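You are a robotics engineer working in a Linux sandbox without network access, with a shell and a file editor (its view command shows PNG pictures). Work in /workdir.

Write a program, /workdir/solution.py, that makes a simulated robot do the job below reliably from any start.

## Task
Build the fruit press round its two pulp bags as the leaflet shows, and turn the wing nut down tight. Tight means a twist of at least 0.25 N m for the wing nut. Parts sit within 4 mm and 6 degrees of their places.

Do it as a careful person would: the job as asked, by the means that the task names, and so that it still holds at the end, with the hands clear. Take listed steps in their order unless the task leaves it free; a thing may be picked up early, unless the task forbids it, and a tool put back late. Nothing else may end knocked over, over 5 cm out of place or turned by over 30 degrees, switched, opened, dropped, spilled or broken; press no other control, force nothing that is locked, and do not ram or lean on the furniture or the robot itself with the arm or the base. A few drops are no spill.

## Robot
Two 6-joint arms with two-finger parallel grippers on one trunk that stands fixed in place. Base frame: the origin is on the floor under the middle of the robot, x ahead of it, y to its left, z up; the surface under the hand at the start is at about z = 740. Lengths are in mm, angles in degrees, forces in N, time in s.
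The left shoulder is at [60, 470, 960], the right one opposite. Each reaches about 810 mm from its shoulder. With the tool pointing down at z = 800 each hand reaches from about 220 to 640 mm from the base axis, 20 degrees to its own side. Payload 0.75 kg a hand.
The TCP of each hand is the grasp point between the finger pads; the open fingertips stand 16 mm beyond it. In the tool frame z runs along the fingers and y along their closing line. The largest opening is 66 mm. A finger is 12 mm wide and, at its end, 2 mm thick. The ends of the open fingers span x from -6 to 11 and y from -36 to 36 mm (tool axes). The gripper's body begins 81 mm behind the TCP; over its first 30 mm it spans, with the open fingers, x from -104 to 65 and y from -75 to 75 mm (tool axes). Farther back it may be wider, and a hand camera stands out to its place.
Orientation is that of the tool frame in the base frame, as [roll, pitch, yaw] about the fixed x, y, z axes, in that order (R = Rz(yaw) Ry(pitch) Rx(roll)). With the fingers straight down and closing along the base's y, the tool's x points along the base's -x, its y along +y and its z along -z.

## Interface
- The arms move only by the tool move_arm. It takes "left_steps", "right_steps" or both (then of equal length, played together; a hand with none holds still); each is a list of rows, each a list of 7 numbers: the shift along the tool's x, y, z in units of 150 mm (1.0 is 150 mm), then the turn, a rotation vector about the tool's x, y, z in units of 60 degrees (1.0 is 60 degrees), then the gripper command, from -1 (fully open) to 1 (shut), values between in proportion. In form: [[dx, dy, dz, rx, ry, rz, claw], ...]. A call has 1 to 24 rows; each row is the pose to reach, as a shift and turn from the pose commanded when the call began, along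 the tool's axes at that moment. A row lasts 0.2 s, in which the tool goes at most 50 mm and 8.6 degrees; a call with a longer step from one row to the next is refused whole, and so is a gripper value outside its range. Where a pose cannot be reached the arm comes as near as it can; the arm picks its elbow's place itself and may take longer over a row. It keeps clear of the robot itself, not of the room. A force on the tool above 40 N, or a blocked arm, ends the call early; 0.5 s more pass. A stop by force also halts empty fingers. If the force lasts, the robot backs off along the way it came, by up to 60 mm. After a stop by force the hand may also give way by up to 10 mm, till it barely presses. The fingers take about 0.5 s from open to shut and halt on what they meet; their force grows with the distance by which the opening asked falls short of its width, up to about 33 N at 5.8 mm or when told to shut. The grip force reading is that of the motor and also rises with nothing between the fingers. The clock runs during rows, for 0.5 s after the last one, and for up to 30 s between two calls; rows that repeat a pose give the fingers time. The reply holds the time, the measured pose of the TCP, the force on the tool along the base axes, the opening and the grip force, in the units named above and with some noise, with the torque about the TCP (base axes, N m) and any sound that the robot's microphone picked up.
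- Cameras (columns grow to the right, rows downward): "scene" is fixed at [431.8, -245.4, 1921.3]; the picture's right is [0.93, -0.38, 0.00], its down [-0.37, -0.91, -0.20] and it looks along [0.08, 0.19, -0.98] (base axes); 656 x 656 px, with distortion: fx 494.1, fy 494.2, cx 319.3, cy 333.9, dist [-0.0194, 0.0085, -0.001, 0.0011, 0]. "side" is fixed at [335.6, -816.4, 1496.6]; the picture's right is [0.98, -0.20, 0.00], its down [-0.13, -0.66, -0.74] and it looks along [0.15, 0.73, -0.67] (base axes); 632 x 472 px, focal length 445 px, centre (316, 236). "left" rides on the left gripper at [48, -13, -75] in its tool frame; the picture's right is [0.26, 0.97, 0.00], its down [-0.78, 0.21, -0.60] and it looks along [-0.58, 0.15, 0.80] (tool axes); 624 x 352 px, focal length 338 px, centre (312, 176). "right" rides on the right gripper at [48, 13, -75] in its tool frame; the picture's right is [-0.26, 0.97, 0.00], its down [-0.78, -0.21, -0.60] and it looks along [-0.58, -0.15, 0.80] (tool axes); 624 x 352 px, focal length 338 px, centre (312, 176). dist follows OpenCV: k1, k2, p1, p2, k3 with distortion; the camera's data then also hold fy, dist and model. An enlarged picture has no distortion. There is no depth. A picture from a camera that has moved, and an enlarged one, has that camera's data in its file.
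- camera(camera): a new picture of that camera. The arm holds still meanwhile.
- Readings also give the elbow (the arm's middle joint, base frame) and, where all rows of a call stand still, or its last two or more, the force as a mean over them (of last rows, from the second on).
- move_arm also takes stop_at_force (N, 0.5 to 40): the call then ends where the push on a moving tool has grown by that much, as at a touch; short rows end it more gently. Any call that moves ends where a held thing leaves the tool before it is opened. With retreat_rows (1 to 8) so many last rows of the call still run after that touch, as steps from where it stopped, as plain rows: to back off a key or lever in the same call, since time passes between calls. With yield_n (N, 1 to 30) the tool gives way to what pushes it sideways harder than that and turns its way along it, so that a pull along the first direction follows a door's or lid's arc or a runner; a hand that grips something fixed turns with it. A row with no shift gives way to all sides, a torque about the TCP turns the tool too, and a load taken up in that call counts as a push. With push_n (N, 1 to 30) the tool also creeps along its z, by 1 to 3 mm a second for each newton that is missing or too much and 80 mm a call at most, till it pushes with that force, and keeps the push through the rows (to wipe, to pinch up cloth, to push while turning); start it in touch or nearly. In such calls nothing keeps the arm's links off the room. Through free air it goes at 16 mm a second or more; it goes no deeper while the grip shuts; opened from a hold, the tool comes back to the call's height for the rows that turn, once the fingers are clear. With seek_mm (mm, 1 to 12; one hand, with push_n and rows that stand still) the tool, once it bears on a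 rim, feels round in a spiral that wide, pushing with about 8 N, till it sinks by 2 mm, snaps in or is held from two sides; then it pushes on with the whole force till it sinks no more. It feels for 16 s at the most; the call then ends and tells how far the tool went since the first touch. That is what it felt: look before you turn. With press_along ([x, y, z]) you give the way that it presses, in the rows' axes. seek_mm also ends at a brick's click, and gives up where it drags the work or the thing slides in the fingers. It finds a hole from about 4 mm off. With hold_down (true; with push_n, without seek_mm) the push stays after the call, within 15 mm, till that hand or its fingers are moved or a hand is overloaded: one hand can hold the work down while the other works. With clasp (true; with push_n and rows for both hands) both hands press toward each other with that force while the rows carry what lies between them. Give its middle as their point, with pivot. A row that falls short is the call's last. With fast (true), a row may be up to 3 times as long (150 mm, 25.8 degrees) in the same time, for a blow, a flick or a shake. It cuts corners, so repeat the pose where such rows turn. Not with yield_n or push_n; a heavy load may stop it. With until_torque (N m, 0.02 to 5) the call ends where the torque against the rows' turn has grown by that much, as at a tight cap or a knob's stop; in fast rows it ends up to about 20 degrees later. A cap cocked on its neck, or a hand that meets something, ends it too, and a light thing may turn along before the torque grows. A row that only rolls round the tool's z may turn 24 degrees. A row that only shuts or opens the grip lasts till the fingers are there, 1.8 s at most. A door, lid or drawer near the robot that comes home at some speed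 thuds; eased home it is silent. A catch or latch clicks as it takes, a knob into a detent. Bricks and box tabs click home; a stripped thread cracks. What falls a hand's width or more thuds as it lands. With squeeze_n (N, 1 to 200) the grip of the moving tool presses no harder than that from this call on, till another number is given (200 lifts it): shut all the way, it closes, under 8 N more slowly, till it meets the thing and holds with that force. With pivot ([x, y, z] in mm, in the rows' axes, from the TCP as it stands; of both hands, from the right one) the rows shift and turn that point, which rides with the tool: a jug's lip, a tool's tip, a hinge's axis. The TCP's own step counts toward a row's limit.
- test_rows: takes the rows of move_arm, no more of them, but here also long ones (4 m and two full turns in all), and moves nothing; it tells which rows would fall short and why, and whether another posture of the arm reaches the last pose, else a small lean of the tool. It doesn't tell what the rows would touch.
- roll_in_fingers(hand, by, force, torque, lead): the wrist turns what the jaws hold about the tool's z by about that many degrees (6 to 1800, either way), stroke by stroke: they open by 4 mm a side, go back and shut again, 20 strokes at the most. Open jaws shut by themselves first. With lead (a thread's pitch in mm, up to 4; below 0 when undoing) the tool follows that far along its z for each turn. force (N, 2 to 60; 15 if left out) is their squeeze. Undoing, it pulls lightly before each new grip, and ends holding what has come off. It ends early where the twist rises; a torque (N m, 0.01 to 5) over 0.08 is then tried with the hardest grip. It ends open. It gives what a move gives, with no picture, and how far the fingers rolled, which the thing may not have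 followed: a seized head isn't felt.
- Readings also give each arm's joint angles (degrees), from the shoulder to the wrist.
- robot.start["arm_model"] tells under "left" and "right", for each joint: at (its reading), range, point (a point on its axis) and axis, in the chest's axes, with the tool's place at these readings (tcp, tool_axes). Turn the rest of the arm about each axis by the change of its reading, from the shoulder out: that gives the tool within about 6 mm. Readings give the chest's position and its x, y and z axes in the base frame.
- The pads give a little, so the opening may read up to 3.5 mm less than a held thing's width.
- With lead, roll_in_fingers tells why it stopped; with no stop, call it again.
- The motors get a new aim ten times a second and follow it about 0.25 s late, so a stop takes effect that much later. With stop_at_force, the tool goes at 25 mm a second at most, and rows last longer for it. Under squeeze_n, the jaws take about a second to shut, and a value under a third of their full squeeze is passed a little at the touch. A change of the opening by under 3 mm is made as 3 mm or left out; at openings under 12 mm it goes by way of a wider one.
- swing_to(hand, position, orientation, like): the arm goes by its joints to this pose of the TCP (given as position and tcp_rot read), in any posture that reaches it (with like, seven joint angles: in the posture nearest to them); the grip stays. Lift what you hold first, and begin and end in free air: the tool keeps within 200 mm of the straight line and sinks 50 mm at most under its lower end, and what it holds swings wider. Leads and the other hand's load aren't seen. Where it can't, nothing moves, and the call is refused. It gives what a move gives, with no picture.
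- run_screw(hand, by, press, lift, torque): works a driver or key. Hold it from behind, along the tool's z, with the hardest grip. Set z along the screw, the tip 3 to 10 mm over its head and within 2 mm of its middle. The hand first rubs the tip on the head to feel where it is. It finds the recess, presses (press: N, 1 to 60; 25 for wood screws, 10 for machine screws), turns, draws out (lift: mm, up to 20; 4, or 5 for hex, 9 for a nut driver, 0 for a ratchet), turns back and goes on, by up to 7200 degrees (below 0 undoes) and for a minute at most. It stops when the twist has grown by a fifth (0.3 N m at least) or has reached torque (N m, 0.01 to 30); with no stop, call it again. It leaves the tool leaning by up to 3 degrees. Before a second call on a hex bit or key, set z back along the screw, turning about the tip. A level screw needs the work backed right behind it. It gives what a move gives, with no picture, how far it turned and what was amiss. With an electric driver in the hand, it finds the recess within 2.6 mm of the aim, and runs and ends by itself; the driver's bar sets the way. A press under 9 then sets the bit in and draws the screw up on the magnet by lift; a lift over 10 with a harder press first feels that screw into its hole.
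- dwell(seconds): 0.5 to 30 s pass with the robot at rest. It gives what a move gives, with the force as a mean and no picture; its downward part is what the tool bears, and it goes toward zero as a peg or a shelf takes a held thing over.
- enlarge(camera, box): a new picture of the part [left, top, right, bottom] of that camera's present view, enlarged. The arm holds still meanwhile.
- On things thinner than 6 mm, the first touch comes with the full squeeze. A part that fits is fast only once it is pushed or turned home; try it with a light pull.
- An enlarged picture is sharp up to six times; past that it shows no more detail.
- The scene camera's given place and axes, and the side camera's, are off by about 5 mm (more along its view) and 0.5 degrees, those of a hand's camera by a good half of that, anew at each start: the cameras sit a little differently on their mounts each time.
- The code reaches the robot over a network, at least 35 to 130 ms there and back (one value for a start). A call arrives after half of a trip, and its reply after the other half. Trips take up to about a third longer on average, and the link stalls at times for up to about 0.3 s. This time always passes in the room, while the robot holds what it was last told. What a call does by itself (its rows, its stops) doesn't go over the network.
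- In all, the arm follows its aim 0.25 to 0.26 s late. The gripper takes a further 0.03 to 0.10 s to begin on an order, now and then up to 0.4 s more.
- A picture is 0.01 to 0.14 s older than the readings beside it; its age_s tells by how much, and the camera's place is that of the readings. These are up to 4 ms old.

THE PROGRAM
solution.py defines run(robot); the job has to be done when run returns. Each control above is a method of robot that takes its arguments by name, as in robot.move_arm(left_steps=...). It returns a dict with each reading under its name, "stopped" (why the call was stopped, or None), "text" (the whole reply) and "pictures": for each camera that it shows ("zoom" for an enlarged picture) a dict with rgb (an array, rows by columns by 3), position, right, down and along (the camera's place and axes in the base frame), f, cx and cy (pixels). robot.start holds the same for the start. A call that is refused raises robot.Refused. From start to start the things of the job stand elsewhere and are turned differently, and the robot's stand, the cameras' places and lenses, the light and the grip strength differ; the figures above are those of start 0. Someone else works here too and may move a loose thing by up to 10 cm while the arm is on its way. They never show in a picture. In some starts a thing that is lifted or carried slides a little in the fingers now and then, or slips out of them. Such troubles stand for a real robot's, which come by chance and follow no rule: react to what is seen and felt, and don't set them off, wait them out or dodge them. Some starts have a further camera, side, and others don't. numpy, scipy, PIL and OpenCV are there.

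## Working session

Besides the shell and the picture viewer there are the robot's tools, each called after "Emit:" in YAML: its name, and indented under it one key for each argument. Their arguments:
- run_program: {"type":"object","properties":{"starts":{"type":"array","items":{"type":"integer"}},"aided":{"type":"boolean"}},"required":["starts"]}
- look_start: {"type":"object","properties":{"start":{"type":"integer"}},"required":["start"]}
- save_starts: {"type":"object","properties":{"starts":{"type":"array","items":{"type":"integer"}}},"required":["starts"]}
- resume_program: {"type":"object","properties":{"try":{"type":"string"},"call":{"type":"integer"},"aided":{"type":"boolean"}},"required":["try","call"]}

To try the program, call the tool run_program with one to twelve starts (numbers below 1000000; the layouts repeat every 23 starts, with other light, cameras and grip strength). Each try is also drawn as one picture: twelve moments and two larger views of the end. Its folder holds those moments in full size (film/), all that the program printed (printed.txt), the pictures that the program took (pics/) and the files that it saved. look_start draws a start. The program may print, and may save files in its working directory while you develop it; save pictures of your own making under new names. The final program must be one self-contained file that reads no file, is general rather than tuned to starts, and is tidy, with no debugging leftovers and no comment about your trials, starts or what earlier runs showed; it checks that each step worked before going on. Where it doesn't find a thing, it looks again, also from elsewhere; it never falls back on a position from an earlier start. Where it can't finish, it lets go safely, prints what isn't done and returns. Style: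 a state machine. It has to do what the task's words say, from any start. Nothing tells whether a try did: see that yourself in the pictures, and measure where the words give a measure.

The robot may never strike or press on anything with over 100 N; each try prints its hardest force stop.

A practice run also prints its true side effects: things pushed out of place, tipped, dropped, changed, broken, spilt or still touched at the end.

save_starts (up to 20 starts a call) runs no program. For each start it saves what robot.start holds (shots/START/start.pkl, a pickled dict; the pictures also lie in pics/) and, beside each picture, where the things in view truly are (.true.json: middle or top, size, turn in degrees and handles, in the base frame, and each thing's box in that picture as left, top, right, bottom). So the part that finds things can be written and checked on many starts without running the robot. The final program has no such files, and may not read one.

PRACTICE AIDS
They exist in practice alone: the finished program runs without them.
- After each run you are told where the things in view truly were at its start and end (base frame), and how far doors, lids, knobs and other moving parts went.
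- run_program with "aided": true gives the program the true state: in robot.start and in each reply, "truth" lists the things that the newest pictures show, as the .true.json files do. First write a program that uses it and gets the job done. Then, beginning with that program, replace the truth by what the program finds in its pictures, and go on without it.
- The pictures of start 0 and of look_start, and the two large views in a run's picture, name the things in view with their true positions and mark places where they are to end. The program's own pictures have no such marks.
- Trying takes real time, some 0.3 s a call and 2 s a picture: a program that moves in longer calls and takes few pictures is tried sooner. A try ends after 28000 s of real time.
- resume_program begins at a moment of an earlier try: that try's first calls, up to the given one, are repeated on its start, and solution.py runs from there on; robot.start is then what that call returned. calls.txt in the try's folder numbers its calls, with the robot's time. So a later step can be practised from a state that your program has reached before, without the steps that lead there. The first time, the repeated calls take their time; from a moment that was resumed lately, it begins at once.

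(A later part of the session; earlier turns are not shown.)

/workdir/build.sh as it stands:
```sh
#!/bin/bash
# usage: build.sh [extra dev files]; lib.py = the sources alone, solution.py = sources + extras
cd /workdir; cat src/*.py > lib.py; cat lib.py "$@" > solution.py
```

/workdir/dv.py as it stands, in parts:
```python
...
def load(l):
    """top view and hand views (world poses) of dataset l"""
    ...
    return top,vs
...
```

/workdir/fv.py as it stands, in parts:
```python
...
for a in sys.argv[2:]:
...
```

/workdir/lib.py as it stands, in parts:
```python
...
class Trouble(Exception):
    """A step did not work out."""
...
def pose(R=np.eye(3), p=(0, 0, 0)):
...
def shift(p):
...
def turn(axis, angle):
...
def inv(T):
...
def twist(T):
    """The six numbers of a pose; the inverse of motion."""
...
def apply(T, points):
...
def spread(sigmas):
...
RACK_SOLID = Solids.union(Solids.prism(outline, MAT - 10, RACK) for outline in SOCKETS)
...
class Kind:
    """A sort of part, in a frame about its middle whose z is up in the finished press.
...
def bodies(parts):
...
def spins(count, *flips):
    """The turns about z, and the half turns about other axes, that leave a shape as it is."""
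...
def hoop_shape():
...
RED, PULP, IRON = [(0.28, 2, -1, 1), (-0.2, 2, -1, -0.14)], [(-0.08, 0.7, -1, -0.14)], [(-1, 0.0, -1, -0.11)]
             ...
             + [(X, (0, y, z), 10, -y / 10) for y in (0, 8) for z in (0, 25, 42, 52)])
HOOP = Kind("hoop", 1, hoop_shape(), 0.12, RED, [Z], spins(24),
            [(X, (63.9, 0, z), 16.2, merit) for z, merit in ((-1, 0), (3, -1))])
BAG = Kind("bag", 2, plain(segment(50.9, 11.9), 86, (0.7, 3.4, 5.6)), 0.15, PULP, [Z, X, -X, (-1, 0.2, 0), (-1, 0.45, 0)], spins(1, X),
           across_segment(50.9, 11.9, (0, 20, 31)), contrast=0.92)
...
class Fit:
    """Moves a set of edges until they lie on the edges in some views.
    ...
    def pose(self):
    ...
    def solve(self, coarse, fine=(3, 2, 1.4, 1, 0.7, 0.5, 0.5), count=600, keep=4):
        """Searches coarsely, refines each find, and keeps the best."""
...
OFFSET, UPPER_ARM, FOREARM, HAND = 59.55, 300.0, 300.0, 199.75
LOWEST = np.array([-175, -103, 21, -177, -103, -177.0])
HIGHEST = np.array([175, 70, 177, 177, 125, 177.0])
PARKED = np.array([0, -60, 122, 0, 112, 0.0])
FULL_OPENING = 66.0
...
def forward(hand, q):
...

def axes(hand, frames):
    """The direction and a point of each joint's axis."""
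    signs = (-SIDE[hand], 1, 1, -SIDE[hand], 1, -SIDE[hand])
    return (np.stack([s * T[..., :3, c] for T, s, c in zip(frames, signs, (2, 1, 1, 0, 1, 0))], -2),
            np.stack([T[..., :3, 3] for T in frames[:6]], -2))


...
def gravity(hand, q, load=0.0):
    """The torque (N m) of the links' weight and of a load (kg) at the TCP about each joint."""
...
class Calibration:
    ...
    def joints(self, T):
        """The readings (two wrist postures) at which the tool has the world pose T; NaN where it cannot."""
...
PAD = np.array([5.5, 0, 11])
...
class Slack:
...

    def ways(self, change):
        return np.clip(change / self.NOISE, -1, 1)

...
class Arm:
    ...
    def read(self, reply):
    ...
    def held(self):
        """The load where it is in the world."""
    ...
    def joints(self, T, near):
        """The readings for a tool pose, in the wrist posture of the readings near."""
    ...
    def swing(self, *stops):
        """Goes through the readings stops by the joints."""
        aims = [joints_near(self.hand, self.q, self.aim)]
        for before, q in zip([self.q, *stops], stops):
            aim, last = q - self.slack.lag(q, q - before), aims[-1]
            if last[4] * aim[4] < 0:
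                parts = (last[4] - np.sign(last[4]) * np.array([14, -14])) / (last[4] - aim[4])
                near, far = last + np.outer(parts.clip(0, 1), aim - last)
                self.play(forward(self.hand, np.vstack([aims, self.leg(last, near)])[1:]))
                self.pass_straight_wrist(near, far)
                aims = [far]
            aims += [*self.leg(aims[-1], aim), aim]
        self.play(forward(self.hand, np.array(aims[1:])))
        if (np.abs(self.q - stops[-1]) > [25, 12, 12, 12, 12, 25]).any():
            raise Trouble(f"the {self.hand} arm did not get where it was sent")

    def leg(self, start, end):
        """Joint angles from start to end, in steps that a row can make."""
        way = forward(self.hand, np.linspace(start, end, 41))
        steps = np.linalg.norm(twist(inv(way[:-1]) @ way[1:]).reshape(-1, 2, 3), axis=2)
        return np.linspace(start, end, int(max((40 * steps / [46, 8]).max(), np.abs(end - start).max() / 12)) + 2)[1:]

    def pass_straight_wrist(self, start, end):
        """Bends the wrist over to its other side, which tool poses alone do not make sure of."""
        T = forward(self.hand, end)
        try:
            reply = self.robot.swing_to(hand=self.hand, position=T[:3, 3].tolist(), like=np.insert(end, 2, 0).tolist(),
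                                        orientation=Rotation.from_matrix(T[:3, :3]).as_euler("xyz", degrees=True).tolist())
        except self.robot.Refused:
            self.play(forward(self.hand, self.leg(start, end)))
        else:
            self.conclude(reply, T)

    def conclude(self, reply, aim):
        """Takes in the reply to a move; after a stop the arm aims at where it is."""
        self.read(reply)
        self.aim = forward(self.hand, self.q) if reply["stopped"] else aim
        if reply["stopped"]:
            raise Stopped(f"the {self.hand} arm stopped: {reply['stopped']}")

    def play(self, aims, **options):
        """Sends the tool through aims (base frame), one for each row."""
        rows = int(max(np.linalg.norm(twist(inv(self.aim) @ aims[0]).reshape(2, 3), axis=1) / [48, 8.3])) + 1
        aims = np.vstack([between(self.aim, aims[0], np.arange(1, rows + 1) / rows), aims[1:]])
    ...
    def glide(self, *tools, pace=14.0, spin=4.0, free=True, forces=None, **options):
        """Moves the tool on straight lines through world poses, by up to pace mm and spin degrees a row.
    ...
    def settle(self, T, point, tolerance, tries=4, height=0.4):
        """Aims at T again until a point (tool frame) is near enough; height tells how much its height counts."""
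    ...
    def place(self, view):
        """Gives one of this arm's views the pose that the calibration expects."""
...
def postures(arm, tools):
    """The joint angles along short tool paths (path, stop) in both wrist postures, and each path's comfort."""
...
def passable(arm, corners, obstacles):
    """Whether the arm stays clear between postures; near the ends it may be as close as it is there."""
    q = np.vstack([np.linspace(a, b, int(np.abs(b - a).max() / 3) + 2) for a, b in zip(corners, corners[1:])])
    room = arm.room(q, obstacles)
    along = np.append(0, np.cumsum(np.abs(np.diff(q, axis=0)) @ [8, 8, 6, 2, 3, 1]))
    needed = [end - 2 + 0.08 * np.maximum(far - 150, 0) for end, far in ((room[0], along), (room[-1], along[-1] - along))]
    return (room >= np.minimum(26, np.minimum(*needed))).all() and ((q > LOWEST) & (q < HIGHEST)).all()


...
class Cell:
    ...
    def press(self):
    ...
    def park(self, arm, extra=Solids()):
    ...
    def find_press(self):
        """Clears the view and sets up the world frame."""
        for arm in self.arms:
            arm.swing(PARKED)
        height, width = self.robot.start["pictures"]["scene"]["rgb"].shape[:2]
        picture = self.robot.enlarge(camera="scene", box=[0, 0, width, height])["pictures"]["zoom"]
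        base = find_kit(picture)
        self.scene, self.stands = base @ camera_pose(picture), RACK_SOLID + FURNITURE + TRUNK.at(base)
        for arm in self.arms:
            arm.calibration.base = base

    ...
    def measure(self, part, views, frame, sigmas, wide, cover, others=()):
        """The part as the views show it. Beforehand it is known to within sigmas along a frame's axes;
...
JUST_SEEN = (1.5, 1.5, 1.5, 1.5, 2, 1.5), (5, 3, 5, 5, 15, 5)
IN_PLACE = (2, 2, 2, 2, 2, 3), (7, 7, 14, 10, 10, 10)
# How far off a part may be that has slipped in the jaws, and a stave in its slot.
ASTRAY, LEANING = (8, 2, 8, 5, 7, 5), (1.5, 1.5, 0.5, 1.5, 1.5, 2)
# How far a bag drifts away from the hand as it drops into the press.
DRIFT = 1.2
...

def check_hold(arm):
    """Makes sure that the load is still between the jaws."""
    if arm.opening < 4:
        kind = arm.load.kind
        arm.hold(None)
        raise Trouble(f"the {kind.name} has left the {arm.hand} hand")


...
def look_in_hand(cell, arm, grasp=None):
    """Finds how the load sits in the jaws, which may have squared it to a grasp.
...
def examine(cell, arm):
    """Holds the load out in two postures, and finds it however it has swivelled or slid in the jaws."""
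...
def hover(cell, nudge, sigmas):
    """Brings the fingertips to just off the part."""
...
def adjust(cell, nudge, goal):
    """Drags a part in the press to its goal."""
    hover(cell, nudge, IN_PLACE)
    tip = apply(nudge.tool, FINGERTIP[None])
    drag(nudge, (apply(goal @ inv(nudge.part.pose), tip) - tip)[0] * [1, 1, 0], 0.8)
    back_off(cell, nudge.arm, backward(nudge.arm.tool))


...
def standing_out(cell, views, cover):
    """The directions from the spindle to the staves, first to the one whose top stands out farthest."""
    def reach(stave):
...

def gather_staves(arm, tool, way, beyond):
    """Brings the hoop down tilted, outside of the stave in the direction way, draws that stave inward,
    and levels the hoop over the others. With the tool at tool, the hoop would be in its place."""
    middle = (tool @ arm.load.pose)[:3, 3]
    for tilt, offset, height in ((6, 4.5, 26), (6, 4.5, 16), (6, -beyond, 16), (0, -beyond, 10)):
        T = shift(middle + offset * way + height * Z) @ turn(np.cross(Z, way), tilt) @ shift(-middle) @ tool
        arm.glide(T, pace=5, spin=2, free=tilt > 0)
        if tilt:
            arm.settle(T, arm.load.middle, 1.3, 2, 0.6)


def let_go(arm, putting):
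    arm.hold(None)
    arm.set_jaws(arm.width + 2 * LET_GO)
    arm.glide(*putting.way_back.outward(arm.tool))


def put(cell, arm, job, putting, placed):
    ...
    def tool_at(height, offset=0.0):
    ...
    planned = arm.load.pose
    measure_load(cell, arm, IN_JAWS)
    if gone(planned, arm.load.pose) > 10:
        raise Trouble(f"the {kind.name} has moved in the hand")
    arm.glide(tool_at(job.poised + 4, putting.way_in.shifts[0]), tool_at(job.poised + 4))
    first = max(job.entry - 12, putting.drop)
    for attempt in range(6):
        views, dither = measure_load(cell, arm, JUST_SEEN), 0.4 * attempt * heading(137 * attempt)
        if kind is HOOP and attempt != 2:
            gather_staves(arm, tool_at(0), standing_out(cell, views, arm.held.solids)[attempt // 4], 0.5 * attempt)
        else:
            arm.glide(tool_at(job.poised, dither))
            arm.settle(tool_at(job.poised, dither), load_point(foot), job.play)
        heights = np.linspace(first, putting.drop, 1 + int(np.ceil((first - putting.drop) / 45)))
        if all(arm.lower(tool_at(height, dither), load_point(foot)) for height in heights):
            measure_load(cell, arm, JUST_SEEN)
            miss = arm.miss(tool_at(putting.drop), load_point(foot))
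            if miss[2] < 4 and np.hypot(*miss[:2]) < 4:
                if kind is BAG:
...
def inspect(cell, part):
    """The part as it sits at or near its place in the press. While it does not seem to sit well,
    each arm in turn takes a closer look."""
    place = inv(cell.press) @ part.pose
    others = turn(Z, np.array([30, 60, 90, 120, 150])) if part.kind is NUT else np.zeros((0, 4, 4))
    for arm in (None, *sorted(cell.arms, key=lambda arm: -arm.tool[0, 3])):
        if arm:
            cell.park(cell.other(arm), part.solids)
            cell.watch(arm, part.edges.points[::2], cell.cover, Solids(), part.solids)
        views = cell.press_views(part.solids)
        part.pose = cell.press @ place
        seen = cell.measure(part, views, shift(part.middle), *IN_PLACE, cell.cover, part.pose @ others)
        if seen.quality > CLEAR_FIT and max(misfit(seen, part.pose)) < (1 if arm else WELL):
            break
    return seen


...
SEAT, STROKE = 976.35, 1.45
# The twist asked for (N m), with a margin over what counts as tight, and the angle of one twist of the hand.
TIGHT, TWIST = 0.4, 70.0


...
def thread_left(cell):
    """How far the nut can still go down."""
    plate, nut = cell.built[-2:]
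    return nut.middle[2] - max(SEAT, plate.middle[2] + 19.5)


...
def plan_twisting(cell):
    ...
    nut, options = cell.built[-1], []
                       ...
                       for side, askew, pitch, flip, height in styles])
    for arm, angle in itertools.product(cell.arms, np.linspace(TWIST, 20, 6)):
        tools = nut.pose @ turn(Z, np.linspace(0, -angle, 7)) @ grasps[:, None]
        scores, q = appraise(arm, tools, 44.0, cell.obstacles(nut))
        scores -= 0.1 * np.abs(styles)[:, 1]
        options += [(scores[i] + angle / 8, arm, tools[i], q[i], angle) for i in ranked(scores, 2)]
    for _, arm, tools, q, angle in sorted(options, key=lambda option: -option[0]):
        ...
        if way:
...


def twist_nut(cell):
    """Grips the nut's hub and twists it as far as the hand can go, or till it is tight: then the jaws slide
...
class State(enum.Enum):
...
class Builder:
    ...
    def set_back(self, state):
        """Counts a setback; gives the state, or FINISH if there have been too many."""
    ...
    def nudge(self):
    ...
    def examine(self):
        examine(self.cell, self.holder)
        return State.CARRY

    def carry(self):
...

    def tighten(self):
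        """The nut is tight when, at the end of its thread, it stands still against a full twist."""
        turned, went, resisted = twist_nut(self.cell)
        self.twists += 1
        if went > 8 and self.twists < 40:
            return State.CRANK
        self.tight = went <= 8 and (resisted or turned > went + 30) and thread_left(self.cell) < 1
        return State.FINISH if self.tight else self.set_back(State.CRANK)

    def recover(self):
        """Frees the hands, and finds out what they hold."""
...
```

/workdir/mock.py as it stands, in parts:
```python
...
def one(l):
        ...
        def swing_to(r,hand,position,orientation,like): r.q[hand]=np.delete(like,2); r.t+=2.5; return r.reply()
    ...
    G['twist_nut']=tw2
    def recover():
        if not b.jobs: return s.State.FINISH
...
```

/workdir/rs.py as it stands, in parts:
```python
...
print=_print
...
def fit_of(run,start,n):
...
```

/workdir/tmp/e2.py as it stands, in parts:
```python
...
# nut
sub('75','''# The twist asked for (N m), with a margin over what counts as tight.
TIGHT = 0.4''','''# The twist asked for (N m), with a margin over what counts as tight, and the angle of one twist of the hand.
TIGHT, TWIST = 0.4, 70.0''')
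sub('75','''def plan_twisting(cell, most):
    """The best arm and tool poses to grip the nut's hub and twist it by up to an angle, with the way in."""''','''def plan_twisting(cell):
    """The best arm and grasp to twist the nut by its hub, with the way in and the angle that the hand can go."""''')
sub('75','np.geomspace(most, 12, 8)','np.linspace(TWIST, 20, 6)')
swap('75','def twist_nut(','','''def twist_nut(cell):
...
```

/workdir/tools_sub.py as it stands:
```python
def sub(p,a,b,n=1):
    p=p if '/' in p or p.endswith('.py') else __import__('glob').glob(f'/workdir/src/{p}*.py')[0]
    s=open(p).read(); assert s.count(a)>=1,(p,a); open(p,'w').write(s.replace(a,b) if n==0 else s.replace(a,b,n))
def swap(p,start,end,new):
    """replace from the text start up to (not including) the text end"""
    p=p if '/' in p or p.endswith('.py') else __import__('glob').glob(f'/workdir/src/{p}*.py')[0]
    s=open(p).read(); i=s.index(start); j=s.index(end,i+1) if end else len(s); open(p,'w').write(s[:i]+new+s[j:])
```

```bash
cd /workdir && cat > tmp/ed.py <<'EOF'
from tools_sub import *
# 1 park
sub('40','PARKED = np.array([0, -60, 122, 0, 112, 0.0])','PARKED = np.array([0, -45, 117, 0, 105, 0.0])')
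sub('40','''def axes(hand, frames):''','''def outreach(q):
    """How far the wrist is from the first joint's axis, near which tool poses no longer fix the posture."""
    upper, fore = np.radians(q[..., 1]), np.radians(q[..., 1] + q[..., 2])
    return OFFSET * np.cos(upper) + UPPER_ARM * np.sin(upper) + FOREARM * np.sin(fore)


def axes(hand, frames):''')
sub('50','''    return (room >= np.minimum(26, np.minimum(*needed))).all() and ((q > LOWEST) & (q < HIGHEST)).all()
''','''    return ((room >= np.minimum(26, np.minimum(*needed))).all() and ((q > LOWEST) & (q < HIGHEST)).all()
            and outreach(q).min() >= min(65, outreach(q[0]), outreach(q[-1])))
''')
sub('45','''    def ways(self, change):''','''    def forget(self):
        self.covariance[:, 0, 0] += (3 * self.NOISE) ** 2

    def ways(self, change):''')
sub('45','''            raise Trouble(f"the {self.hand} arm did not get where it was sent")
''','''            self.aim_afresh(self.q)
            raise Trouble(f"the {self.hand} arm did not get where it was sent")
''')
swap('45','    def leg(self','    def conclude(','''    def leg(self, start, end):
        """Joint angles from start to end, in steps that a row can make; an outstretched arm goes more slowly."""
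        q = np.linspace(start, end, 41)
        way = forward(self.hand, q)
        shifts, turns = np.linalg.norm(twist(inv(way[:-1]) @ way[1:]).reshape(-1, 2, 3), axis=2).T
        rows = np.maximum(shifts / np.interp(q[1:, 2], (40, 70), (18, 46)), turns / 8).clip(np.abs(q[1] - q[0]).max() / 12)
        rows = np.append(0, rows.cumsum())
        parts = np.interp(np.linspace(0, rows[-1], int(rows[-1]) + 2)[1:], rows, np.linspace(0, 1, 41))
        return start + np.outer(parts, end - start)

    def aim_joints(self, q):
        """Aims the joints at q outright, whereas rows tell only changes of the tool's pose; False if it is refused."""
        T = forward(self.hand, q)
        try:
            reply = self.robot.swing_to(hand=self.hand, position=T[:3, 3].tolist(), like=np.insert(q, 2, 0).tolist(),
                                        orientation=Rotation.from_matrix(T[:3, :3]).as_euler("xyz", degrees=True).tolist())
        except self.robot.Refused:
            return False
        self.conclude(reply, T)
        return True

    def aim_afresh(self, q):
        """Makes sure that the robot aims where it is thought to, with the arm at the readings q."""
        self.slack.forget()
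        self.aim_joints(q - self.slack.SAG * gravity(self.hand, q))

''')
sub('45','''                self.pass_straight_wrist(near, far)
''','''                if not self.aim_joints(far):
                    self.play(forward(self.hand, self.leg(near, far)))
''')
sub('45','''        """Goes through the readings stops by the joints."""''','''        """Goes through the readings stops by the joints. Tool poses alone would not bend the wrist over to its other side."""''')
sub('60','''        for arm in self.arms:
            self.park(arm)
        if self.close_up:''','''        for arm in self.arms:
            self.park(arm)
            arm.aim_afresh(PARKED)
        if self.close_up:''')
# 3 hoop
sub('80','''        examine(self.cell, self.holder)
        return State.CARRY
''','''        """Finds out how the load sits now. The hoop would swivel if it were held out sideways."""
        arm = self.holder
        if arm.load.kind is not HOOP:
            examine(self.cell, arm)
        elif not look_in_hand(self.cell, arm) or abs(arm.opening - HOOP_WALL) > 2.2:
            return State.LAY_DOWN
        return State.CARRY
''')
sub('25','''HOOP = Kind("hoop", 1, hoop_shape(), 0.12, RED, [Z], spins(24),
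            [(X, (63.9, 0, z), 16.2, merit)''','''HOOP_WALL = 16.2
HOOP = Kind("hoop", 1, hoop_shape(), 0.12, RED, [Z], spins(24),
            [(X, (63.9, 0, z), HOOP_WALL, merit)''')
swap('70','def gather_staves','def let_go','''def gathering(arm, tool, way, beyond):
    """Tool poses that bring the hoop down tilted, outside of the stave in the direction way, draw that stave inward,
    and level the hoop over the others; None if they are out of reach. With the tool at tool, the hoop is in its place."""
    middle = (tool @ arm.load.pose)[:3, 3]
    for tilt in (6, 4.5, 3):
        tilts, offsets, heights = np.array([(tilt, 4.5, 26), (tilt, 4.5, 14 + tilt / 3), (tilt, -beyond, 14 + tilt / 3), (0, -beyond, 10)]).T
        tools = shift(middle + np.outer(offsets, way) + np.outer(heights, Z)) @ turn(np.cross(Z, way), tilts) @ shift(-middle) @ tool
        if np.isfinite(postures(arm, tools[None])[1][0, int(arm.q[4] < 0)]):
            return tools
    return None


def gather_staves(arm, tools):
    for tool in tools[:-1]:
        arm.glide(tool, pace=5, spin=2)
        arm.settle(tool, arm.load.middle, 1.3, 2, 0.6)
    arm.glide(tools[-1], pace=5, spin=2, free=False)


''')
sub('70','''        if kind is HOOP and attempt != 2:
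            gather_staves(arm, tool_at(0), standing_out(cell, views, arm.held.solids)[attempt // 4], 0.5 * attempt)
''','''        tilted = None
        if kind is HOOP and attempt != 2:
            tilted = gathering(arm, tool_at(0), standing_out(cell, views, arm.held.solids)[attempt // 4], 0.5 * attempt)
        if tilted is not None:
            gather_staves(arm, tilted)
''')
# 4 bag
sub('70','''IN_PLACE = (2, 2, 2, 2, 2, 3), (7, 7, 14, 10, 10, 10)
''','''IN_PLACE = (2, 2, 2, 2, 2, 3), (7, 7, 14, 10, 10, 10)
# A bag shows only its top in the press, but stands upright there.
UPRIGHT = (3, 3, 2, 0.3, 0.3, 4), IN_PLACE[1]
''')
sub('70','''        seen = cell.measure(part, views, shift(part.middle), *IN_PLACE, cell.cover, part.pose @ others)''','''        seen = cell.measure(part, views, shift(part.middle), *in_place(part), cell.cover, part.pose @ others)''')
sub('70','''    hover(cell, nudge, IN_PLACE)''','''    hover(cell, nudge, in_place(nudge.part))''')
sub('70','''def check_hold(arm):''','''def in_place(part):
    return UPRIGHT if part.kind is BAG else IN_PLACE


def check_hold(arm):''')
# 5 nut
sub('75','''# The twist asked for (N m), with a margin over what counts as tight, and the angle of one twist of the hand.
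TIGHT, TWIST = 0.4, 70.0
''','''# The twist asked for (N m), with a margin over what counts as tight.
TIGHT = 0.4
# How far the hand twists at a time; near the end of the thread less, so as not to turn the whole press.
LONG_TWIST, SHORT_TWIST = 70.0, 40.0
# Having slid round the hub by this angle, the jaws bear on the wings.
ON_WINGS = 20.0
''')
sub('75','plate.middle[2] + 19.5)','plate.middle[2] + 19)')
sub('75','''    for arm, angle in itertools.product(cell.arms, np.linspace(TWIST, 20, 6)):
''','''    longest = LONG_TWIST if thread_left(cell) > 0.4 else SHORT_TWIST
    for arm, angle in itertools.product(cell.arms, np.arange(longest, 19, -10)):
''')
sub('75','options += [(scores[i] + angle / 8, arm','options += [(scores[i] + angle / 8 - 4 * (angle < SHORT_TWIST), arm')
swap('80','    def tighten(self):','    def recover','''    def tighten(self):
        """The nut is tight when, at the end of its thread, it holds out against jaws that bear on its wings."""
        turned, went, resisted = twist_nut(self.cell)
        self.twists += 1
        self.tight = turned - went > ON_WINGS + (0 if resisted else 10) and thread_left(self.cell) < 1
        if self.tight:
            return State.FINISH
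        return State.CRANK if went > 8 and self.twists < 40 else self.set_back(State.CRANK)

''')
EOF
PYTHONPATH=. python tmp/ed.py && ./build.sh && grep -n "TWIST\b" src/*.py; sed -n 1,60p mock.py | cut -c1-220
```

```text
src/75_nut.py:11:LONG_TWIST, SHORT_TWIST = 70.0, 40.0
src/75_nut.py:97:    longest = LONG_TWIST if thread_left(cell) > 0.4 else SHORT_TWIST
src/75_nut.py:102:        options += [(scores[i] + angle / 8 - 4 * (angle < SHORT_TWIST), arm, tools[i], q[i], angle) for i in ranked(scores, 2)]
"""Kinematic mock: perfect arms, no pictures. usage: ./py mock.py layouts..."""
import sys, os, pickle, time, traceback, numpy as np, dev
import warnings; warnings.simplefilter('ignore')
def one(l):
    os.makedirs(f'/workdir/tmp/mock{l}',exist_ok=True); os.chdir(f'/workdir/tmp/mock{l}')
    G={'__name__':'sol'}; exec(compile(open('/workdir/lib.py').read()+open('/workdir/devlog.py').read(),'sol.py','exec'),G)
    class S: pass
    s=S(); s.__dict__=G; K={k.name:k for k in s.KINDS}
    o=pickle.load(open('/workdir/tmp/data.pkl','rb'))[l]
    class Robot:
        class Refused(Exception): pass
        def __init__(r):
            r.start=dev.start(l); r.t=0; r.q={h:np.delete(r.start[h+'_joint angles'],2).astype(float) for h in s.HANDS}; r.open={h:66. for h in s.HANDS}; r.b=None; r.gripped={}
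        def reply(r):
            d=dict(time=r.t,stopped=None,text='')
            for h in s.HANDS:
                T=s.forward(h,r.q[h]); d.update({h+'_position':T[:3,3],h+'_tcp_rot':s.Rotation.from_matrix(T[:3,:3]).as_euler('xyz',degrees=True),h+'_joint angles':np.insert(r.q[h],2,0),h+'_opening':r.open[h],h+'_contact
            return d
        def swing_to(r,hand,position,orientation,like): r.q[hand]=np.delete(like,2); r.t+=2.5; return r.reply()
        def dwell(r,seconds): r.t+=seconds; return r.reply()
        def move_arm(r,**k):
            for h in s.HANDS:
                if h+'_steps' in k:
                    rows=np.array(k[h+'_steps']); T=s.forward(h,r.q[h]); prev=T; assert len(rows)<=24
                    for row in rows:
                        N=T@s.motion(row[:6]*[150,150,150,60,60,60]); d=s.twist(s.inv(prev)@N); prev=N
                        if np.linalg.norm(d[:3])>50 or np.linalg.norm(d[3:])>8.6: raise r.Refused(f'step {d}')
                        r.q[h]=s.joints_near(h,r.q[h],N)
                    r.open[h]=max(33*(1-rows[-1,6]),r.gripped.get(h,0)); r.t+=.5+.2*len(rows)
            return r.reply()
        def camera(r,camera):
            a=[a for a in r.b.cell.arms if a.hand==camera][0]; T=s.forward(camera,r.q[camera])@a.calibration.given_mount
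            return dict(pictures={camera:dict(rgb=np.zeros((352,624,3),np.uint8),position=T[:3,3],right=T[:3,0],down=T[:3,1],along=T[:3,2],f=338,cx=312,cy=176)})
        def enlarge(r,camera,box): return dict(pictures=dict(zoom=dict(rgb=np.zeros((64,64,3),np.uint8),f=338,cx=32,cy=32)))
    r=Robot(); b=r.b=s.Builder(s.Spy(r)); c=b.cell
    def find_press():
        for a in c.arms: a.swing(s.PARKED); a.calibration.base=o['hands'][a.hand][2].base
        c.scene=o['scene']; c.stands=s.RACK_SOLID+s.FURNITURE+s.TRUNK.at(a.calibration.base)
    def survey(*a):
        for a in c.arms: c.park(a)
        if not c.loose and len(c.built)==1:
            c.loose=[s.Part(K[n],T,q) for n,T,q in pickle.load(open(f'/workdir/tmp/parts{l}.pkl','rb')) if q>.5]
            for p in c.loose: p.pose=s.shift(max(0,-s.GROUND.distance(p.points,5).min()-1)*s.Z)@p.pose
    c.press_zoom=lambda *a:c.zoom(890*s.Z,140); c.find_press,c.survey=find_press,survey; c.measure=lambda part,*a,**k:s.Part(part.kind,part.pose,.8); G['locate_camera']=lambda *a:None
    s.Slack.strain=lambda self,q,f:0*q; s.Slack.lag=lambda self,q,ch:0*q; s.Slack.learn=lambda *a:None
    take=G['take']
    def take2(cell,taking,*a):
        r.gripped[taking.arm.hand]=taking.width; return take(cell,taking,*a)
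    G['take']=take2
    rec=b.recover; skipped=[]
    look=G['look_at_nut']
    def look2(cell,t):
        n=cell.built[-1]; t=min(t,(n.middle[2]-s.SEAT)*200); n.pose=s.shift(-t/200*s.Z)@n.pose; return look(cell,t)
    G['look_at_nut']=look2
    tw=G['twist_nut']
    def tw2(cell,*a):
        r.gripped.update(left=0,right=0); sj=s.Arm.set_jaws
        def jaws(a,o): r.gripped[a.hand]=34*(o==0); sj(a,o)
        s.Arm.set_jaws=jaws
        try: return tw(cell,*a)
```

```bash
cd /workdir && cat tmp/a3.py; cat tmp/t1.py | head -50; cat st; ls runs | grep -c . ; ls runs/024_start56 | head -30
```

```text
from rs import *
import re
for run,start in [(24,s) for s in (48,56,72,47,55,32,61)]:
    for line in open(f'/workdir/runs/{run:03d}_start{start}/log.txt'):
        m=re.search(r'fit(\d+) inspect bag',line)
        if not m: continue
        f,views,built=fit_of(run,start,int(m.group(1))); cover=RACK_SOLID+bodies(built); o=[]
        for sig in (f['sigmas'],(3,3,2,0.3,0.3,4)):
            fit=Fit(BAG.edges,f['guess'],views,f['frame'],spread(sig),cover,BAG.core).solve((4,3,2),count=240)
            o.append(f"q{fit.quality/BAG.contrast:.2f} n{fit.count} {twist(inv(f['frame'])@fit.pose@inv(f['guess'])@f['frame'])}")
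        print(start,m.group(1),len(views),f['guess'][:3,3].round(),*o)
import sys; sys.path.insert(0,'/workdir/tmp')
from p4 import *
def go(l):
    out=''; arms,loose,stands=setup(l); built=[Part(BASE,np.eye(4))]+[Part(j.kind,j.goals[0]) for j in LEAFLET[:12]]
    loose=[p for p in loose if p.kind not in (STAVE,SLEEVE,HOOP)]
    sur=lambda but:stands+bodies(p for p in loose+built if p is not but); job=LEAFLET[12]; V={a:job.values(a,sur(None)) for a in arms}
    for p in [p for p in loose if fallen(p)]:
        out+=f'{l} {p.kind.name}{p.middle.round()} ax{p.pose[:3,2].round(1)} up{p.pose[2,0]:.1f}'; t=time.process_time()
        for i in range(5):
            tk=plan_taking(arms,[p],job,V,sur,[])
            if tk: out+=f' -> take {tk.score:.0f}'; break
            n=plan_nudging(arms,[p],job,V,sur,[])
            if not n: out+=' NONE'; break
            out+=f'\n   {"TIP" if n.tips else "top" if n.touch[2]<-3 else "side"} {n.arm.hand[0]} tip{apply(n.tool,FINGERTIP[None])[0].round()} dir{n.tool[:3,2].round(1)} x{n.tool[2,0]:.1f} q{n.q.round()} stroke{n.stroke.round()} to {n.outcome[:3,3].round()} ax{n.outcome[:3,2].round(1)} sc {n.score:.1f}'; p.pose=n.outcome
        out+=f' {time.process_time()-t:.0f}s\n'
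    return out.replace('  ',' ').replace('. ',' ').replace('.]',']')
if __name__=='__main__':
    from multiprocessing import Pool
    for o in Pool(2).imap(go,list(map(int,sys.argv[1:])) or range(23)): print(o,end='')
#!/bin/bash
# st run start [from to]: states and troubles only
./lg $1 $2 ${3:-0} ${4:-99999} | grep -E "^[0-9]+s c[0-9]+ (PICK|NUDGE|ADJUST|EXAMINE|HAND_OVER|PUT|LAY_DOWN|PRINT|SURVEY|STOPPED|REFUSED|CRANK |TWIST )" | sed -E 's/ (stave|bag|hoop|board|block|plate|nut|sleeve) (take|put|pass take|nudge)//; s/ way\[[^]]*\]//; s/ in\[\[.*score/ score/; s/; the commanded.*//; s/move_arm stopped in //' | cut -c1-${W:-150}
119
calls.txt
data.pkl
film
film.png
fits
log.txt
pics
printed.txt
solution.py
start.pkl
states.pkl
survey24.jpg
survey24.pkl
survey304.jpg
survey304.pkl
survey319.jpg
survey319.pkl
survey444.jpg
survey444.pkl
```

```bash
cd /workdir && grep -h -H "MISFIT bag\|^[0-9]*s c[0-9]* u[0-9]* ADJUST bag" runs/02[2-4]*/log.txt | sed 's/runs\///; s/\/log.txt//; s/u[0-9]* //; s/ADJUST bag nudge top bag//' | cut -c1-170
```

```text
024_start32:212s c158   MISFIT bag [1.06, 0.3] [-2.7 -3.3  1.9 -0.8 -1.3  4.1]
024_start32:212s c158 [ 29.  -3. 863.] right tip[ 18. -24. 913.] dir[0.27, 0.52, -0.81] stroke[ 2.  3. -0.] to[ 31.   0. 863.] score -2.5
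024_start32:253s c189   MISFIT bag [1.35, 0.25] [5.2 1.5 0.8 1.5 0.2 0.6]
024_start32:253s c189 [ 36.   1. 862.] right tip[ 37.  26. 912.] dir[0.11, 0.86, -0.5] stroke[-5. -0. -0.] to[ 31.   1. 862.] score 0.8
024_start32:297s c222   MISFIT bag [1.38, 0.52] [4.7 2.9 2.8 1.3 0.3 1.3]
024_start32:297s c222 [ 36.   3. 864.] left tip[ 36.  28. 914.] dir[0.42, -0.41, -0.81] stroke[-4. -2. -0.] to[ 32.   1. 864.] score 1.6
024_start32:335s c249   MISFIT bag [1.57, 0.14] [5.9 2.2 0.9 0.8 0.2 3.1]
024_start32:384s c295   MISFIT bag [0.77, 0.12] [-1.3 -2.8  1.2  0.4  0.   0.3]
024_start32:384s c295 [ 30.  -3. 862.] right tip[ 18. -42. 912.] dir[0.19, 0.36, -0.91] stroke[ 1.  3. -0.] to[ 31.   0. 862.] score 8.2
024_start32:418s c324   MISFIT bag [0.86, 0.17] [ 3.2  1.3  0.8  1.   0.2 -0.1]
024_start32:418s c324 [ 34.   1. 862.] right tip[ 35.  26. 912.] dir[0.11, 0.86, -0.5] stroke[-3. -1. -0.] to[ 31.   1. 862.] score 2.9
024_start32:450s c352   MISFIT bag [0.77, 0.14] [ 2.7  1.4  1.   0.8  0.1 -0.1]
024_start32:450s c352 [ 34.   1. 862.] right tip[ 35.  27. 912.] dir[0.11, 0.86, -0.5] stroke[-3. -1. -0.] to[ 31.   1. 862.] score 3.7
024_start32:483s c380   MISFIT bag [0.82, 0.16] [ 2.7  1.9  0.8  0.9  0.1 -0.2]
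024_start47:1626s c1155   MISFIT bag [0.36, 0.3] [ 0.6 -0.5  1.9  0.7  1.3  2.1]
024_start47:1809s c1301   MISFIT bag [0.56, 0.14] [-0.6 -1.8 -0.3 -0.2 -0.8  3.4]
024_start48:1187s c923   MISFIT bag [0.14, 0.14] [-0.3 -0.4  1.2 -0.6 -0.3  0.5]
024_start48:1273s c981   MISFIT bag [0.57, 0.57] [ 0.3  2.3  1.  -3.4  0.  -3.4]
024_start55:1412s c1181   MISFIT bag [1.23, 0.11] [-1.5 -4.7 -0.7  0.3 -0.6 -0.4]
024_start55:1412s c1181 [ 30.  -5. 860.] right tip[ 18. -25. 910.] dir[0.19, 0.36, -0.91] stroke[2. 5. 0.] to[ 32.   0. 860.] score 2.6
024_start55:1433s c1196   MISFIT bag [0.25, 0.21] [ 0.8 -0.6  1.5  0.5 -0.4 -0.1]
024_start56:955s c767   MISFIT bag [0.91, 0.25] [-1.9 -3.1  0.9  1.5  0.1  0.5]
024_start56:955s c767 [ 29.  -3. 862.] right tip[ 18. -25. 911.] dir[0.19, 0.36, -0.91] stroke[ 2.  4. -0.] to[ 31.   1. 862.] score 1.4
024_start56:988s c791   MISFIT bag [0.54, 0.13] [ 2.2 -0.1  0.6  0.8 -0.2  0.8]
024_start56:1136s c905   MISFIT bag [0.56, 0.57] [ 0.9  1.7  3.  -2.4 -0.4 -3.4]
024_start60:1060s c804   MISFIT bag [0.67, 0.23] [-2.2 -1.5  0.8  1.4 -0.3  0.3]
024_start60:1220s c911   MISFIT bag [0.68, 4.87] [ 0.8 -2.6 20.2 -8.2 -1.4  2.2]
024_start61:1726s c1396   MISFIT bag [0.86, 0.05] [-0.8  3.4  0.  -0.3 -0.1  0.9]
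024_start61:1726s c1396 [ 30.   3. 861.] left tip[ 19.  37. 911.] dir[0.53, -0.25, -0.81] stroke[ 1. -3.  0.] to[ 32.  -0. 861.] score 1.5
024_start61:1760s c1421   MISFIT bag [0.62, 0.13] [ 2.4  0.4 -0.5  0.8  0.   1.8]
024_start61:1836s c1474   MISFIT bag [0.92, 0.36] [ 1.1  3.5  0.2 -1.9  1.  -1.3]
024_start61:1836s c1474 [-30.   4. 861.] left tip[-18.  25. 910.] dir[0.27, -0.31, -0.91] stroke[-2. -5.  0.] to[-32.  -1. 861.] score -1.0
024_start61:1863s c1496   MISFIT bag [0.49, 0.16] [ 1.9 -0.3  1.3 -0.2  0.4 -1.1]
024_start72:1105s c887   MISFIT bag [0.2, 0.17] [ 0.1 -0.8  0.8 -1.   0.2 -0.1]
024_start72:1239s c987   MISFIT bag [0.19, 0.11] [-0.6 -0.5  1.1  0.2  0.6  1.1]
```

```bash
cd /workdir && cat > tmp/b1.py <<'EOF'
from rs import *
import re
for run,start in [(24,s) for s in (32,47,48,55,56,60,61,72)]+[(23,int(f.split('start')[1])) for f in glob.glob('/workdir/runs/023_*')]:
    f=f'/workdir/runs/{run:03d}_start{start}'
    if not os.path.exists(f+'/data.pkl'): continue
    data=pickle.load(open(f+'/data.pkl','rb')); fits=data['fits']; L=open(f+'/log.txt').read().split('\n')
    for i,a in enumerate(fits):
        if a['who']=='inspect' and a['kind']=='bag' and fits[i-1]['who']=='measure_load':
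            m=fits[i-1]; goal=a['guess']
            k=int(np.argmin([np.linalg.norm(t[2][:3,3]-m['pose'][:3,3]) for t in m['arms']])); tool=m['arms'][k][2]
            li=[j for j,l in enumerate(L) if f' fit{m["n"]} ' in l][0]
            glides=[]
            for l in L[li+1:]:
                if 'jaws' in l: jaws=l.split('jaws')[1]; break
                if 'glide' in l: glides.append(l.split('miss')[1].split('F')[0].strip())
            ff,views,built=fit_of(run,start,a['n']); cover=RACK_SOLID+bodies(built)
            fit=Fit(BAG.edges,goal,views,a['frame'],spread(UPRIGHT[0]),cover,BAG.core).solve((4,3,2),count=240)
            e=lambda T:twist(shift(-goal[:3,3])@T@pose(goal[:3,:3].T))
            foot=apply(m['pose'],np.array([[0,0,-43*np.sign(m['pose'][2,2])]]))[0]-goal[:3,3]
            print(run,start,'x%+.0f'%goal[0,3],'lr'[k],'dir',tool[:3,2].round(1),'pad',(apply(tool,PAD[None])[0]-m['pose'][:3,3]).round(),'held',e(m['pose']),'foot',foot[:2],'last',glides[-1:] ,'-> ',e(fit.pose)[[0,1,2,5]],'q%.2f'%(fit.quality/BAG.contrast))
EOF
timeout 500 ./py tmp/b1.py | sed 's/  */ /g; s/\[ /[/g'
```

```text
24 32 x+31 r dir [0. 0.8 -0.6] pad [-2. -21. 21.] held [-1.3 -0.2 25.6 -0.1 0.1 0.1] foot [-1.4 -0.3] last ['[-1.3 -0.5 -1.8]'] -> [-2.9 -4.5 1.2 1. ] q0.73
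24 32 x+31 r dir [-0. 0.9 -0.5] pad [-1. -21. 31.] held [-0.8 -1.6 25.7 -0.1 0.1 0. ] foot [-0.9 -1.6] last ['[-0.5 -0.2 -1.8]'] -> [-1.3 -3. 1.1 0. ] q0.77
24 47 x+31 l dir [0. -0.9 -0.4] pad [-1. 21. 29.] held [1.7 -1.1 38.3 1.3 -0. -0.1] foot [1.8 -0.1] last ['[1.8 -1.3 6.4]'] -> [1.9 -2.3 2.2 -2.2] q0.73
24 47 x-31 l dir [-0. -0.9 -0.4] pad [1. 17. 32.] held [-0. 0.7 35.7 0.1 -0.1 -0. ] foot [0. 0.8] last [] -> [-0.8 -2. -0.1 3.5] q0.80
24 48 x+31 l dir [0. -0.9 -0.4] pad [-1. 14. 32.] held [-0.3 0.9 35.9 0.9 0. -0. ] foot [-0.3 1.5] last [] -> [-0.4 -0.2 1.2 0.4] q0.78
24 48 x-31 r dir [0. 0.5 -0.8] pad [2. -17. 34.] held [-0.5 -0.8 32.8 -1.2 1.1 -0.4] foot [-1.3 -1.7] last ['[-1.3 0.1 0.2]'] -> [0.2 4.9 0.8 -4.7] q0.73
24 55 x+31 r dir [0.1 0.8 -0.6] pad [-2. -20. 31.] held [-0.7 0.7 33.9 0.1 0.1 -0.1] foot [-0.8 0.7] last ['[0.7 -0.1 -1.5]'] -> [-2.4 -3.4 1.5 -0.3] q0.73
24 56 x+31 l dir [0. -0.9 -0.4] pad [-1. 16. 33.] held [0.3 0.7 35.9 0.5 0. -0.3] foot [0.2 1.1] last [] -> [-1.7 -3.3 0.2 0.6] q0.77
24 56 x-31 r dir [-0. 0.4 -0.9] pad [2. -18. 19.] held [-0.7 -0.7 47.4 -0.6 0.9 -0.4] foot [-1.4 -1.2] last ['[-1.1 1.3 -2.4]'] -> [0.3 2.6 -0.1 -2.4] q0.80
24 60 x+31 l dir [0. -0.7 -0.8] pad [-1. 16. 30.] held [-0.5 -0.8 35.4 0.1 0.1 0.4] foot [-0.6 -0.8] last ['[-0. -0.4 -2. ]'] -> [-2.3 -2.3 0.9 0.4] q0.81
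24 61 x+31 r dir [0. 1. -0.3] pad [1. -16. 33.] held [1. 0.7 31.5 -2. 0.6 2.9] foot [0.6 -0.8] last ['[-0.6 0.1 -4.8]'] -> [-0.6 3.7 -0.4 1.1] q0.72
24 61 x-31 r dir [-0. 0.9 -0.4] pad [2. -17. 31.] held [1.2 1.6 34.5 -1. 0.3 -0.4] foot [0.9 0.8] last ['[-0.2 1.6 1.9]'] -> [1.5 4.5 1.1 -0.8] q0.82
24 72 x+31 l dir [0. -0.8 -0.6] pad [-1. 20. 32.] held [0.2 0.3 36.7 -0. 0.1 -0.1] foot [0.1 0.3] last [] -> [0.2 -0.5 0.9 -0.2] q0.82
24 72 x-31 l dir [-0. -0.9 -0.5] pad [1. 19. 35.] held [0.1 -1.2 34.4 0.5 0.5 0.1] foot [-0.3 -0.8] last ['[-0.4 -0.9 -1.2]'] -> [-0.4 -0.4 1. 1. ] q0.87
```

```bash
cd /workdir && W=200 ./st 24 73 600 1100 | head -60
```

```text
783s c625 PICK stave[-231 131 748] right w30 pad[3 0 -24] dir[-0.03,0.55,-0.83] q[62 54 68 -140 -33 -76] then None score 0.9 skew 29
810s c638 PRINT PICK: the right hand meets something on its way to the stave
813s c640 SURVEY stave 
851s c667 PICK stave[-233 132 749] left w30 pad[3 0 -53] dir[-0.04,-0.29,-0.95] q[46 25 123 29 26 77] then right score 2.2 skew 26
870s c676 PRINT PICK: the left hand meets something on its way to the stave
873s c678 SURVEY stave 
938s c733 PICK stave[-234 132 746] right w30 pad[3 -0 1] dir[-0.08,0.76,-0.64] q[58 51 85 -81 -29 40] then None score -2.4 skew 35
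960s c744 PRINT PICK: the right hand meets something on its way to the stave
963s c746 SURVEY stave 
999s c772 PRINT CHOOSE: no stave can be taken
1006s c773 SURVEY stave 
1070s c827 PRINT CHOOSE: no stave can be taken
1079s c828 SURVEY stave 
1138s c881 PRINT CHOOSE: no stave can be taken
1145s c882 SURVEY stave 
1206s c935 PRINT CHOOSE: no stave can be taken
1225s c936 SURVEY stave 
1290s c990 PRINT CHOOSE: no stave can be taken
1300s c991 SURVEY stave 
1366s c1046 PRINT CHOOSE: no stave can be taken
1378s c1047 SURVEY stave 
1440s c1100 PRINT CHOOSE: no stave can be taken
```

```bash
cd /workdir && W=200 ./st 24 73 480 630 | head -30; ./lg 24 73 625 640 | cut -c1-200; ls runs/024_start73 | grep survey | tr '\n' ' '
```

```text
587s c486 PUT [-34 -47 852] drop 2 q[55 51 45 -32 86 -80] score 4.7
619s c516 PICK stave[81 127 757] left w30 pad[2 0 -50] dir[0.64,-0.07,-0.77] q[37 63 50 -38 36 50] then right score 9.5 skew 26
643s c528 EXAMINE stave 
657s c536 EXAMINED moved [1.1 -0.1 -1.7 0.6 -1.1 -0.5] pad [4.7 -0.9 -56.5]
657s c536 HAND_OVER stave[-144 -45 920] right w10 pad[0 -0 -52] dir[-0.38,0.91,0.14] q[19 46 92 102 96 -96] then None score 4.9 skew 0
679s c554 PUT [-55 18 852] drop 2 q[44 44 46 16 71 -23] score 4.8
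715s c583 PICK stave[-223 131 754] left w30 pad[0 0 0] dir[-0.07,-0.7,-0.71] q[42 33 124 -87 -35 14] then right score 3.9 skew 27
740s c595 STOPPED row 3 (left hand): the held thing left the tool
740s c595 PRINT PICK: the left arm stopped: stopped in row 3 (left hand): the held thing left the tool
742s c597 SURVEY stave 
783s c625 PICK stave[-231 131 748] right w30 pad[3 0 -24] dir[-0.03,0.55,-0.83] q[62 54 68 -140 -33 -76] then None score 0.9 skew 29
783s c625 swing r [0 -60 122 0 112 0] 1 err [7 -0.6 0.4 -1.7 0.1 7.2]
783s c625 survey blo[-198,-99,765]q83 boa[-195,-31,764]q80 nut[-120,-425,767]q79 blo[-72,-162,765]q76 hoo[-133,328,762]q76 bag[104,-193,796]q74 boa[15,-224,764]q73 pla[-156,-244,759]q72 bag[174,-317,7
783s c625 cal left [-0.4 0.1 -0.6 4.2 -0.4 1.7] [0.7 -0.2 3.6 0.1 -0.2 -0.1]
783s c625 cal right [0.7 0.3 0.2 -7.1 1.6 -2.7] [0.8 1.2 0.9 -0.1 -0 -0 ]
783s c625 CHOOSE stave 
783s c625 PICK stave take stave[-231 131 748] right w30 pad[3 0 -24] dir[-0.03,0.55,-0.83] q[62 54 68 -140 -33 -76] way[29 -21 109] then None score 0.9 skew 29
792s c626 jaws r 50 -> 49.9 force 0.0
798s c628 swing_to [47 22 0 78 -118 -14 -58] [46.9,22.2,0.0,79.3,-115.9,-13.7,-59.7]
801s c630 swing r [58 42 69 -146 -44 -72] 1 err [-0.1 -0.2 -0.1 -0.1 0.3 0.1]
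802s c631 glide r 4mm miss [1.4 -0.7 -1 ] F [-4 -6 2] open 49.9
802s c632 fit94 close_in stave q0.72 views [232] d [0.4 -2 0.9 0.1 -4 0.1] at [-230.8 129 748.7]
804s c633 glide r 63mm miss [2.1 0 -0.5] F [-0 -2 2] open 49.9
804s c634 fit95 close_in stave q0.69 views [232,233] d [0.7 -3.3 1.7 4.1 -3.4 -0.9] at [-230.5 127.7 749.6]
806s c635 glide r 3mm miss [2 1.6 0.9] F [6 11 -5] open 49.9
808s c636 glide r 39mm miss [7.1 4.4 12.6] F [-5 -10 9] open 49.7
809s c637 glide r 1mm miss [6.9 4.7 12.1] F [4 5 11] open 49.0
810s c638 glide r 0mm miss [6.7 4.4 11.9] F [-1 -2 15] open 48.8
810s c638 PRINT PICK: the right hand meets something on its way to the stave
810s c638 RECOVER stave 
813s c640 glide r 62mm miss [-0.6 -3.6 -7.9] F [-1 1 -4] open 49.9
813s c640 SURVEY stave 
survey231.jpg survey231.pkl survey24.jpg survey24.pkl survey246.jpg survey246.pkl survey271.jpg survey271.pkl survey286.jpg survey286.pkl survey309.jpg survey309.pkl survey332.jpg survey332.pkl survey355.jpg survey355.pkl survey378.jpg survey378.pkl survey401.jpg survey401.pkl survey424.jpg survey424.pkl survey447.jpg survey447.pkl survey470.jpg survey470.pkl survey493.jpg survey493.pkl survey516.jpg survey516.pkl 
```

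```bash
cd /workdir && python - <<'EOF'
import cv2,numpy as np,glob
a=cv2.imread('runs/024_start73/survey231.jpg'); b=cv2.imread('runs/024_start73/survey24.jpg'); print(a.shape)
h,w=a.shape[:2]
cv2.imwrite('tmp/a.png',np.vstack([cv2.resize(x[int(h*.55):,int(w*.15):int(w*.65)],None,fx=1.3,fy=1.3) for x in (b,a)]))
EOF
python fv.py b 24:73 94-95
```

```text
(767, 1664, 3)
```

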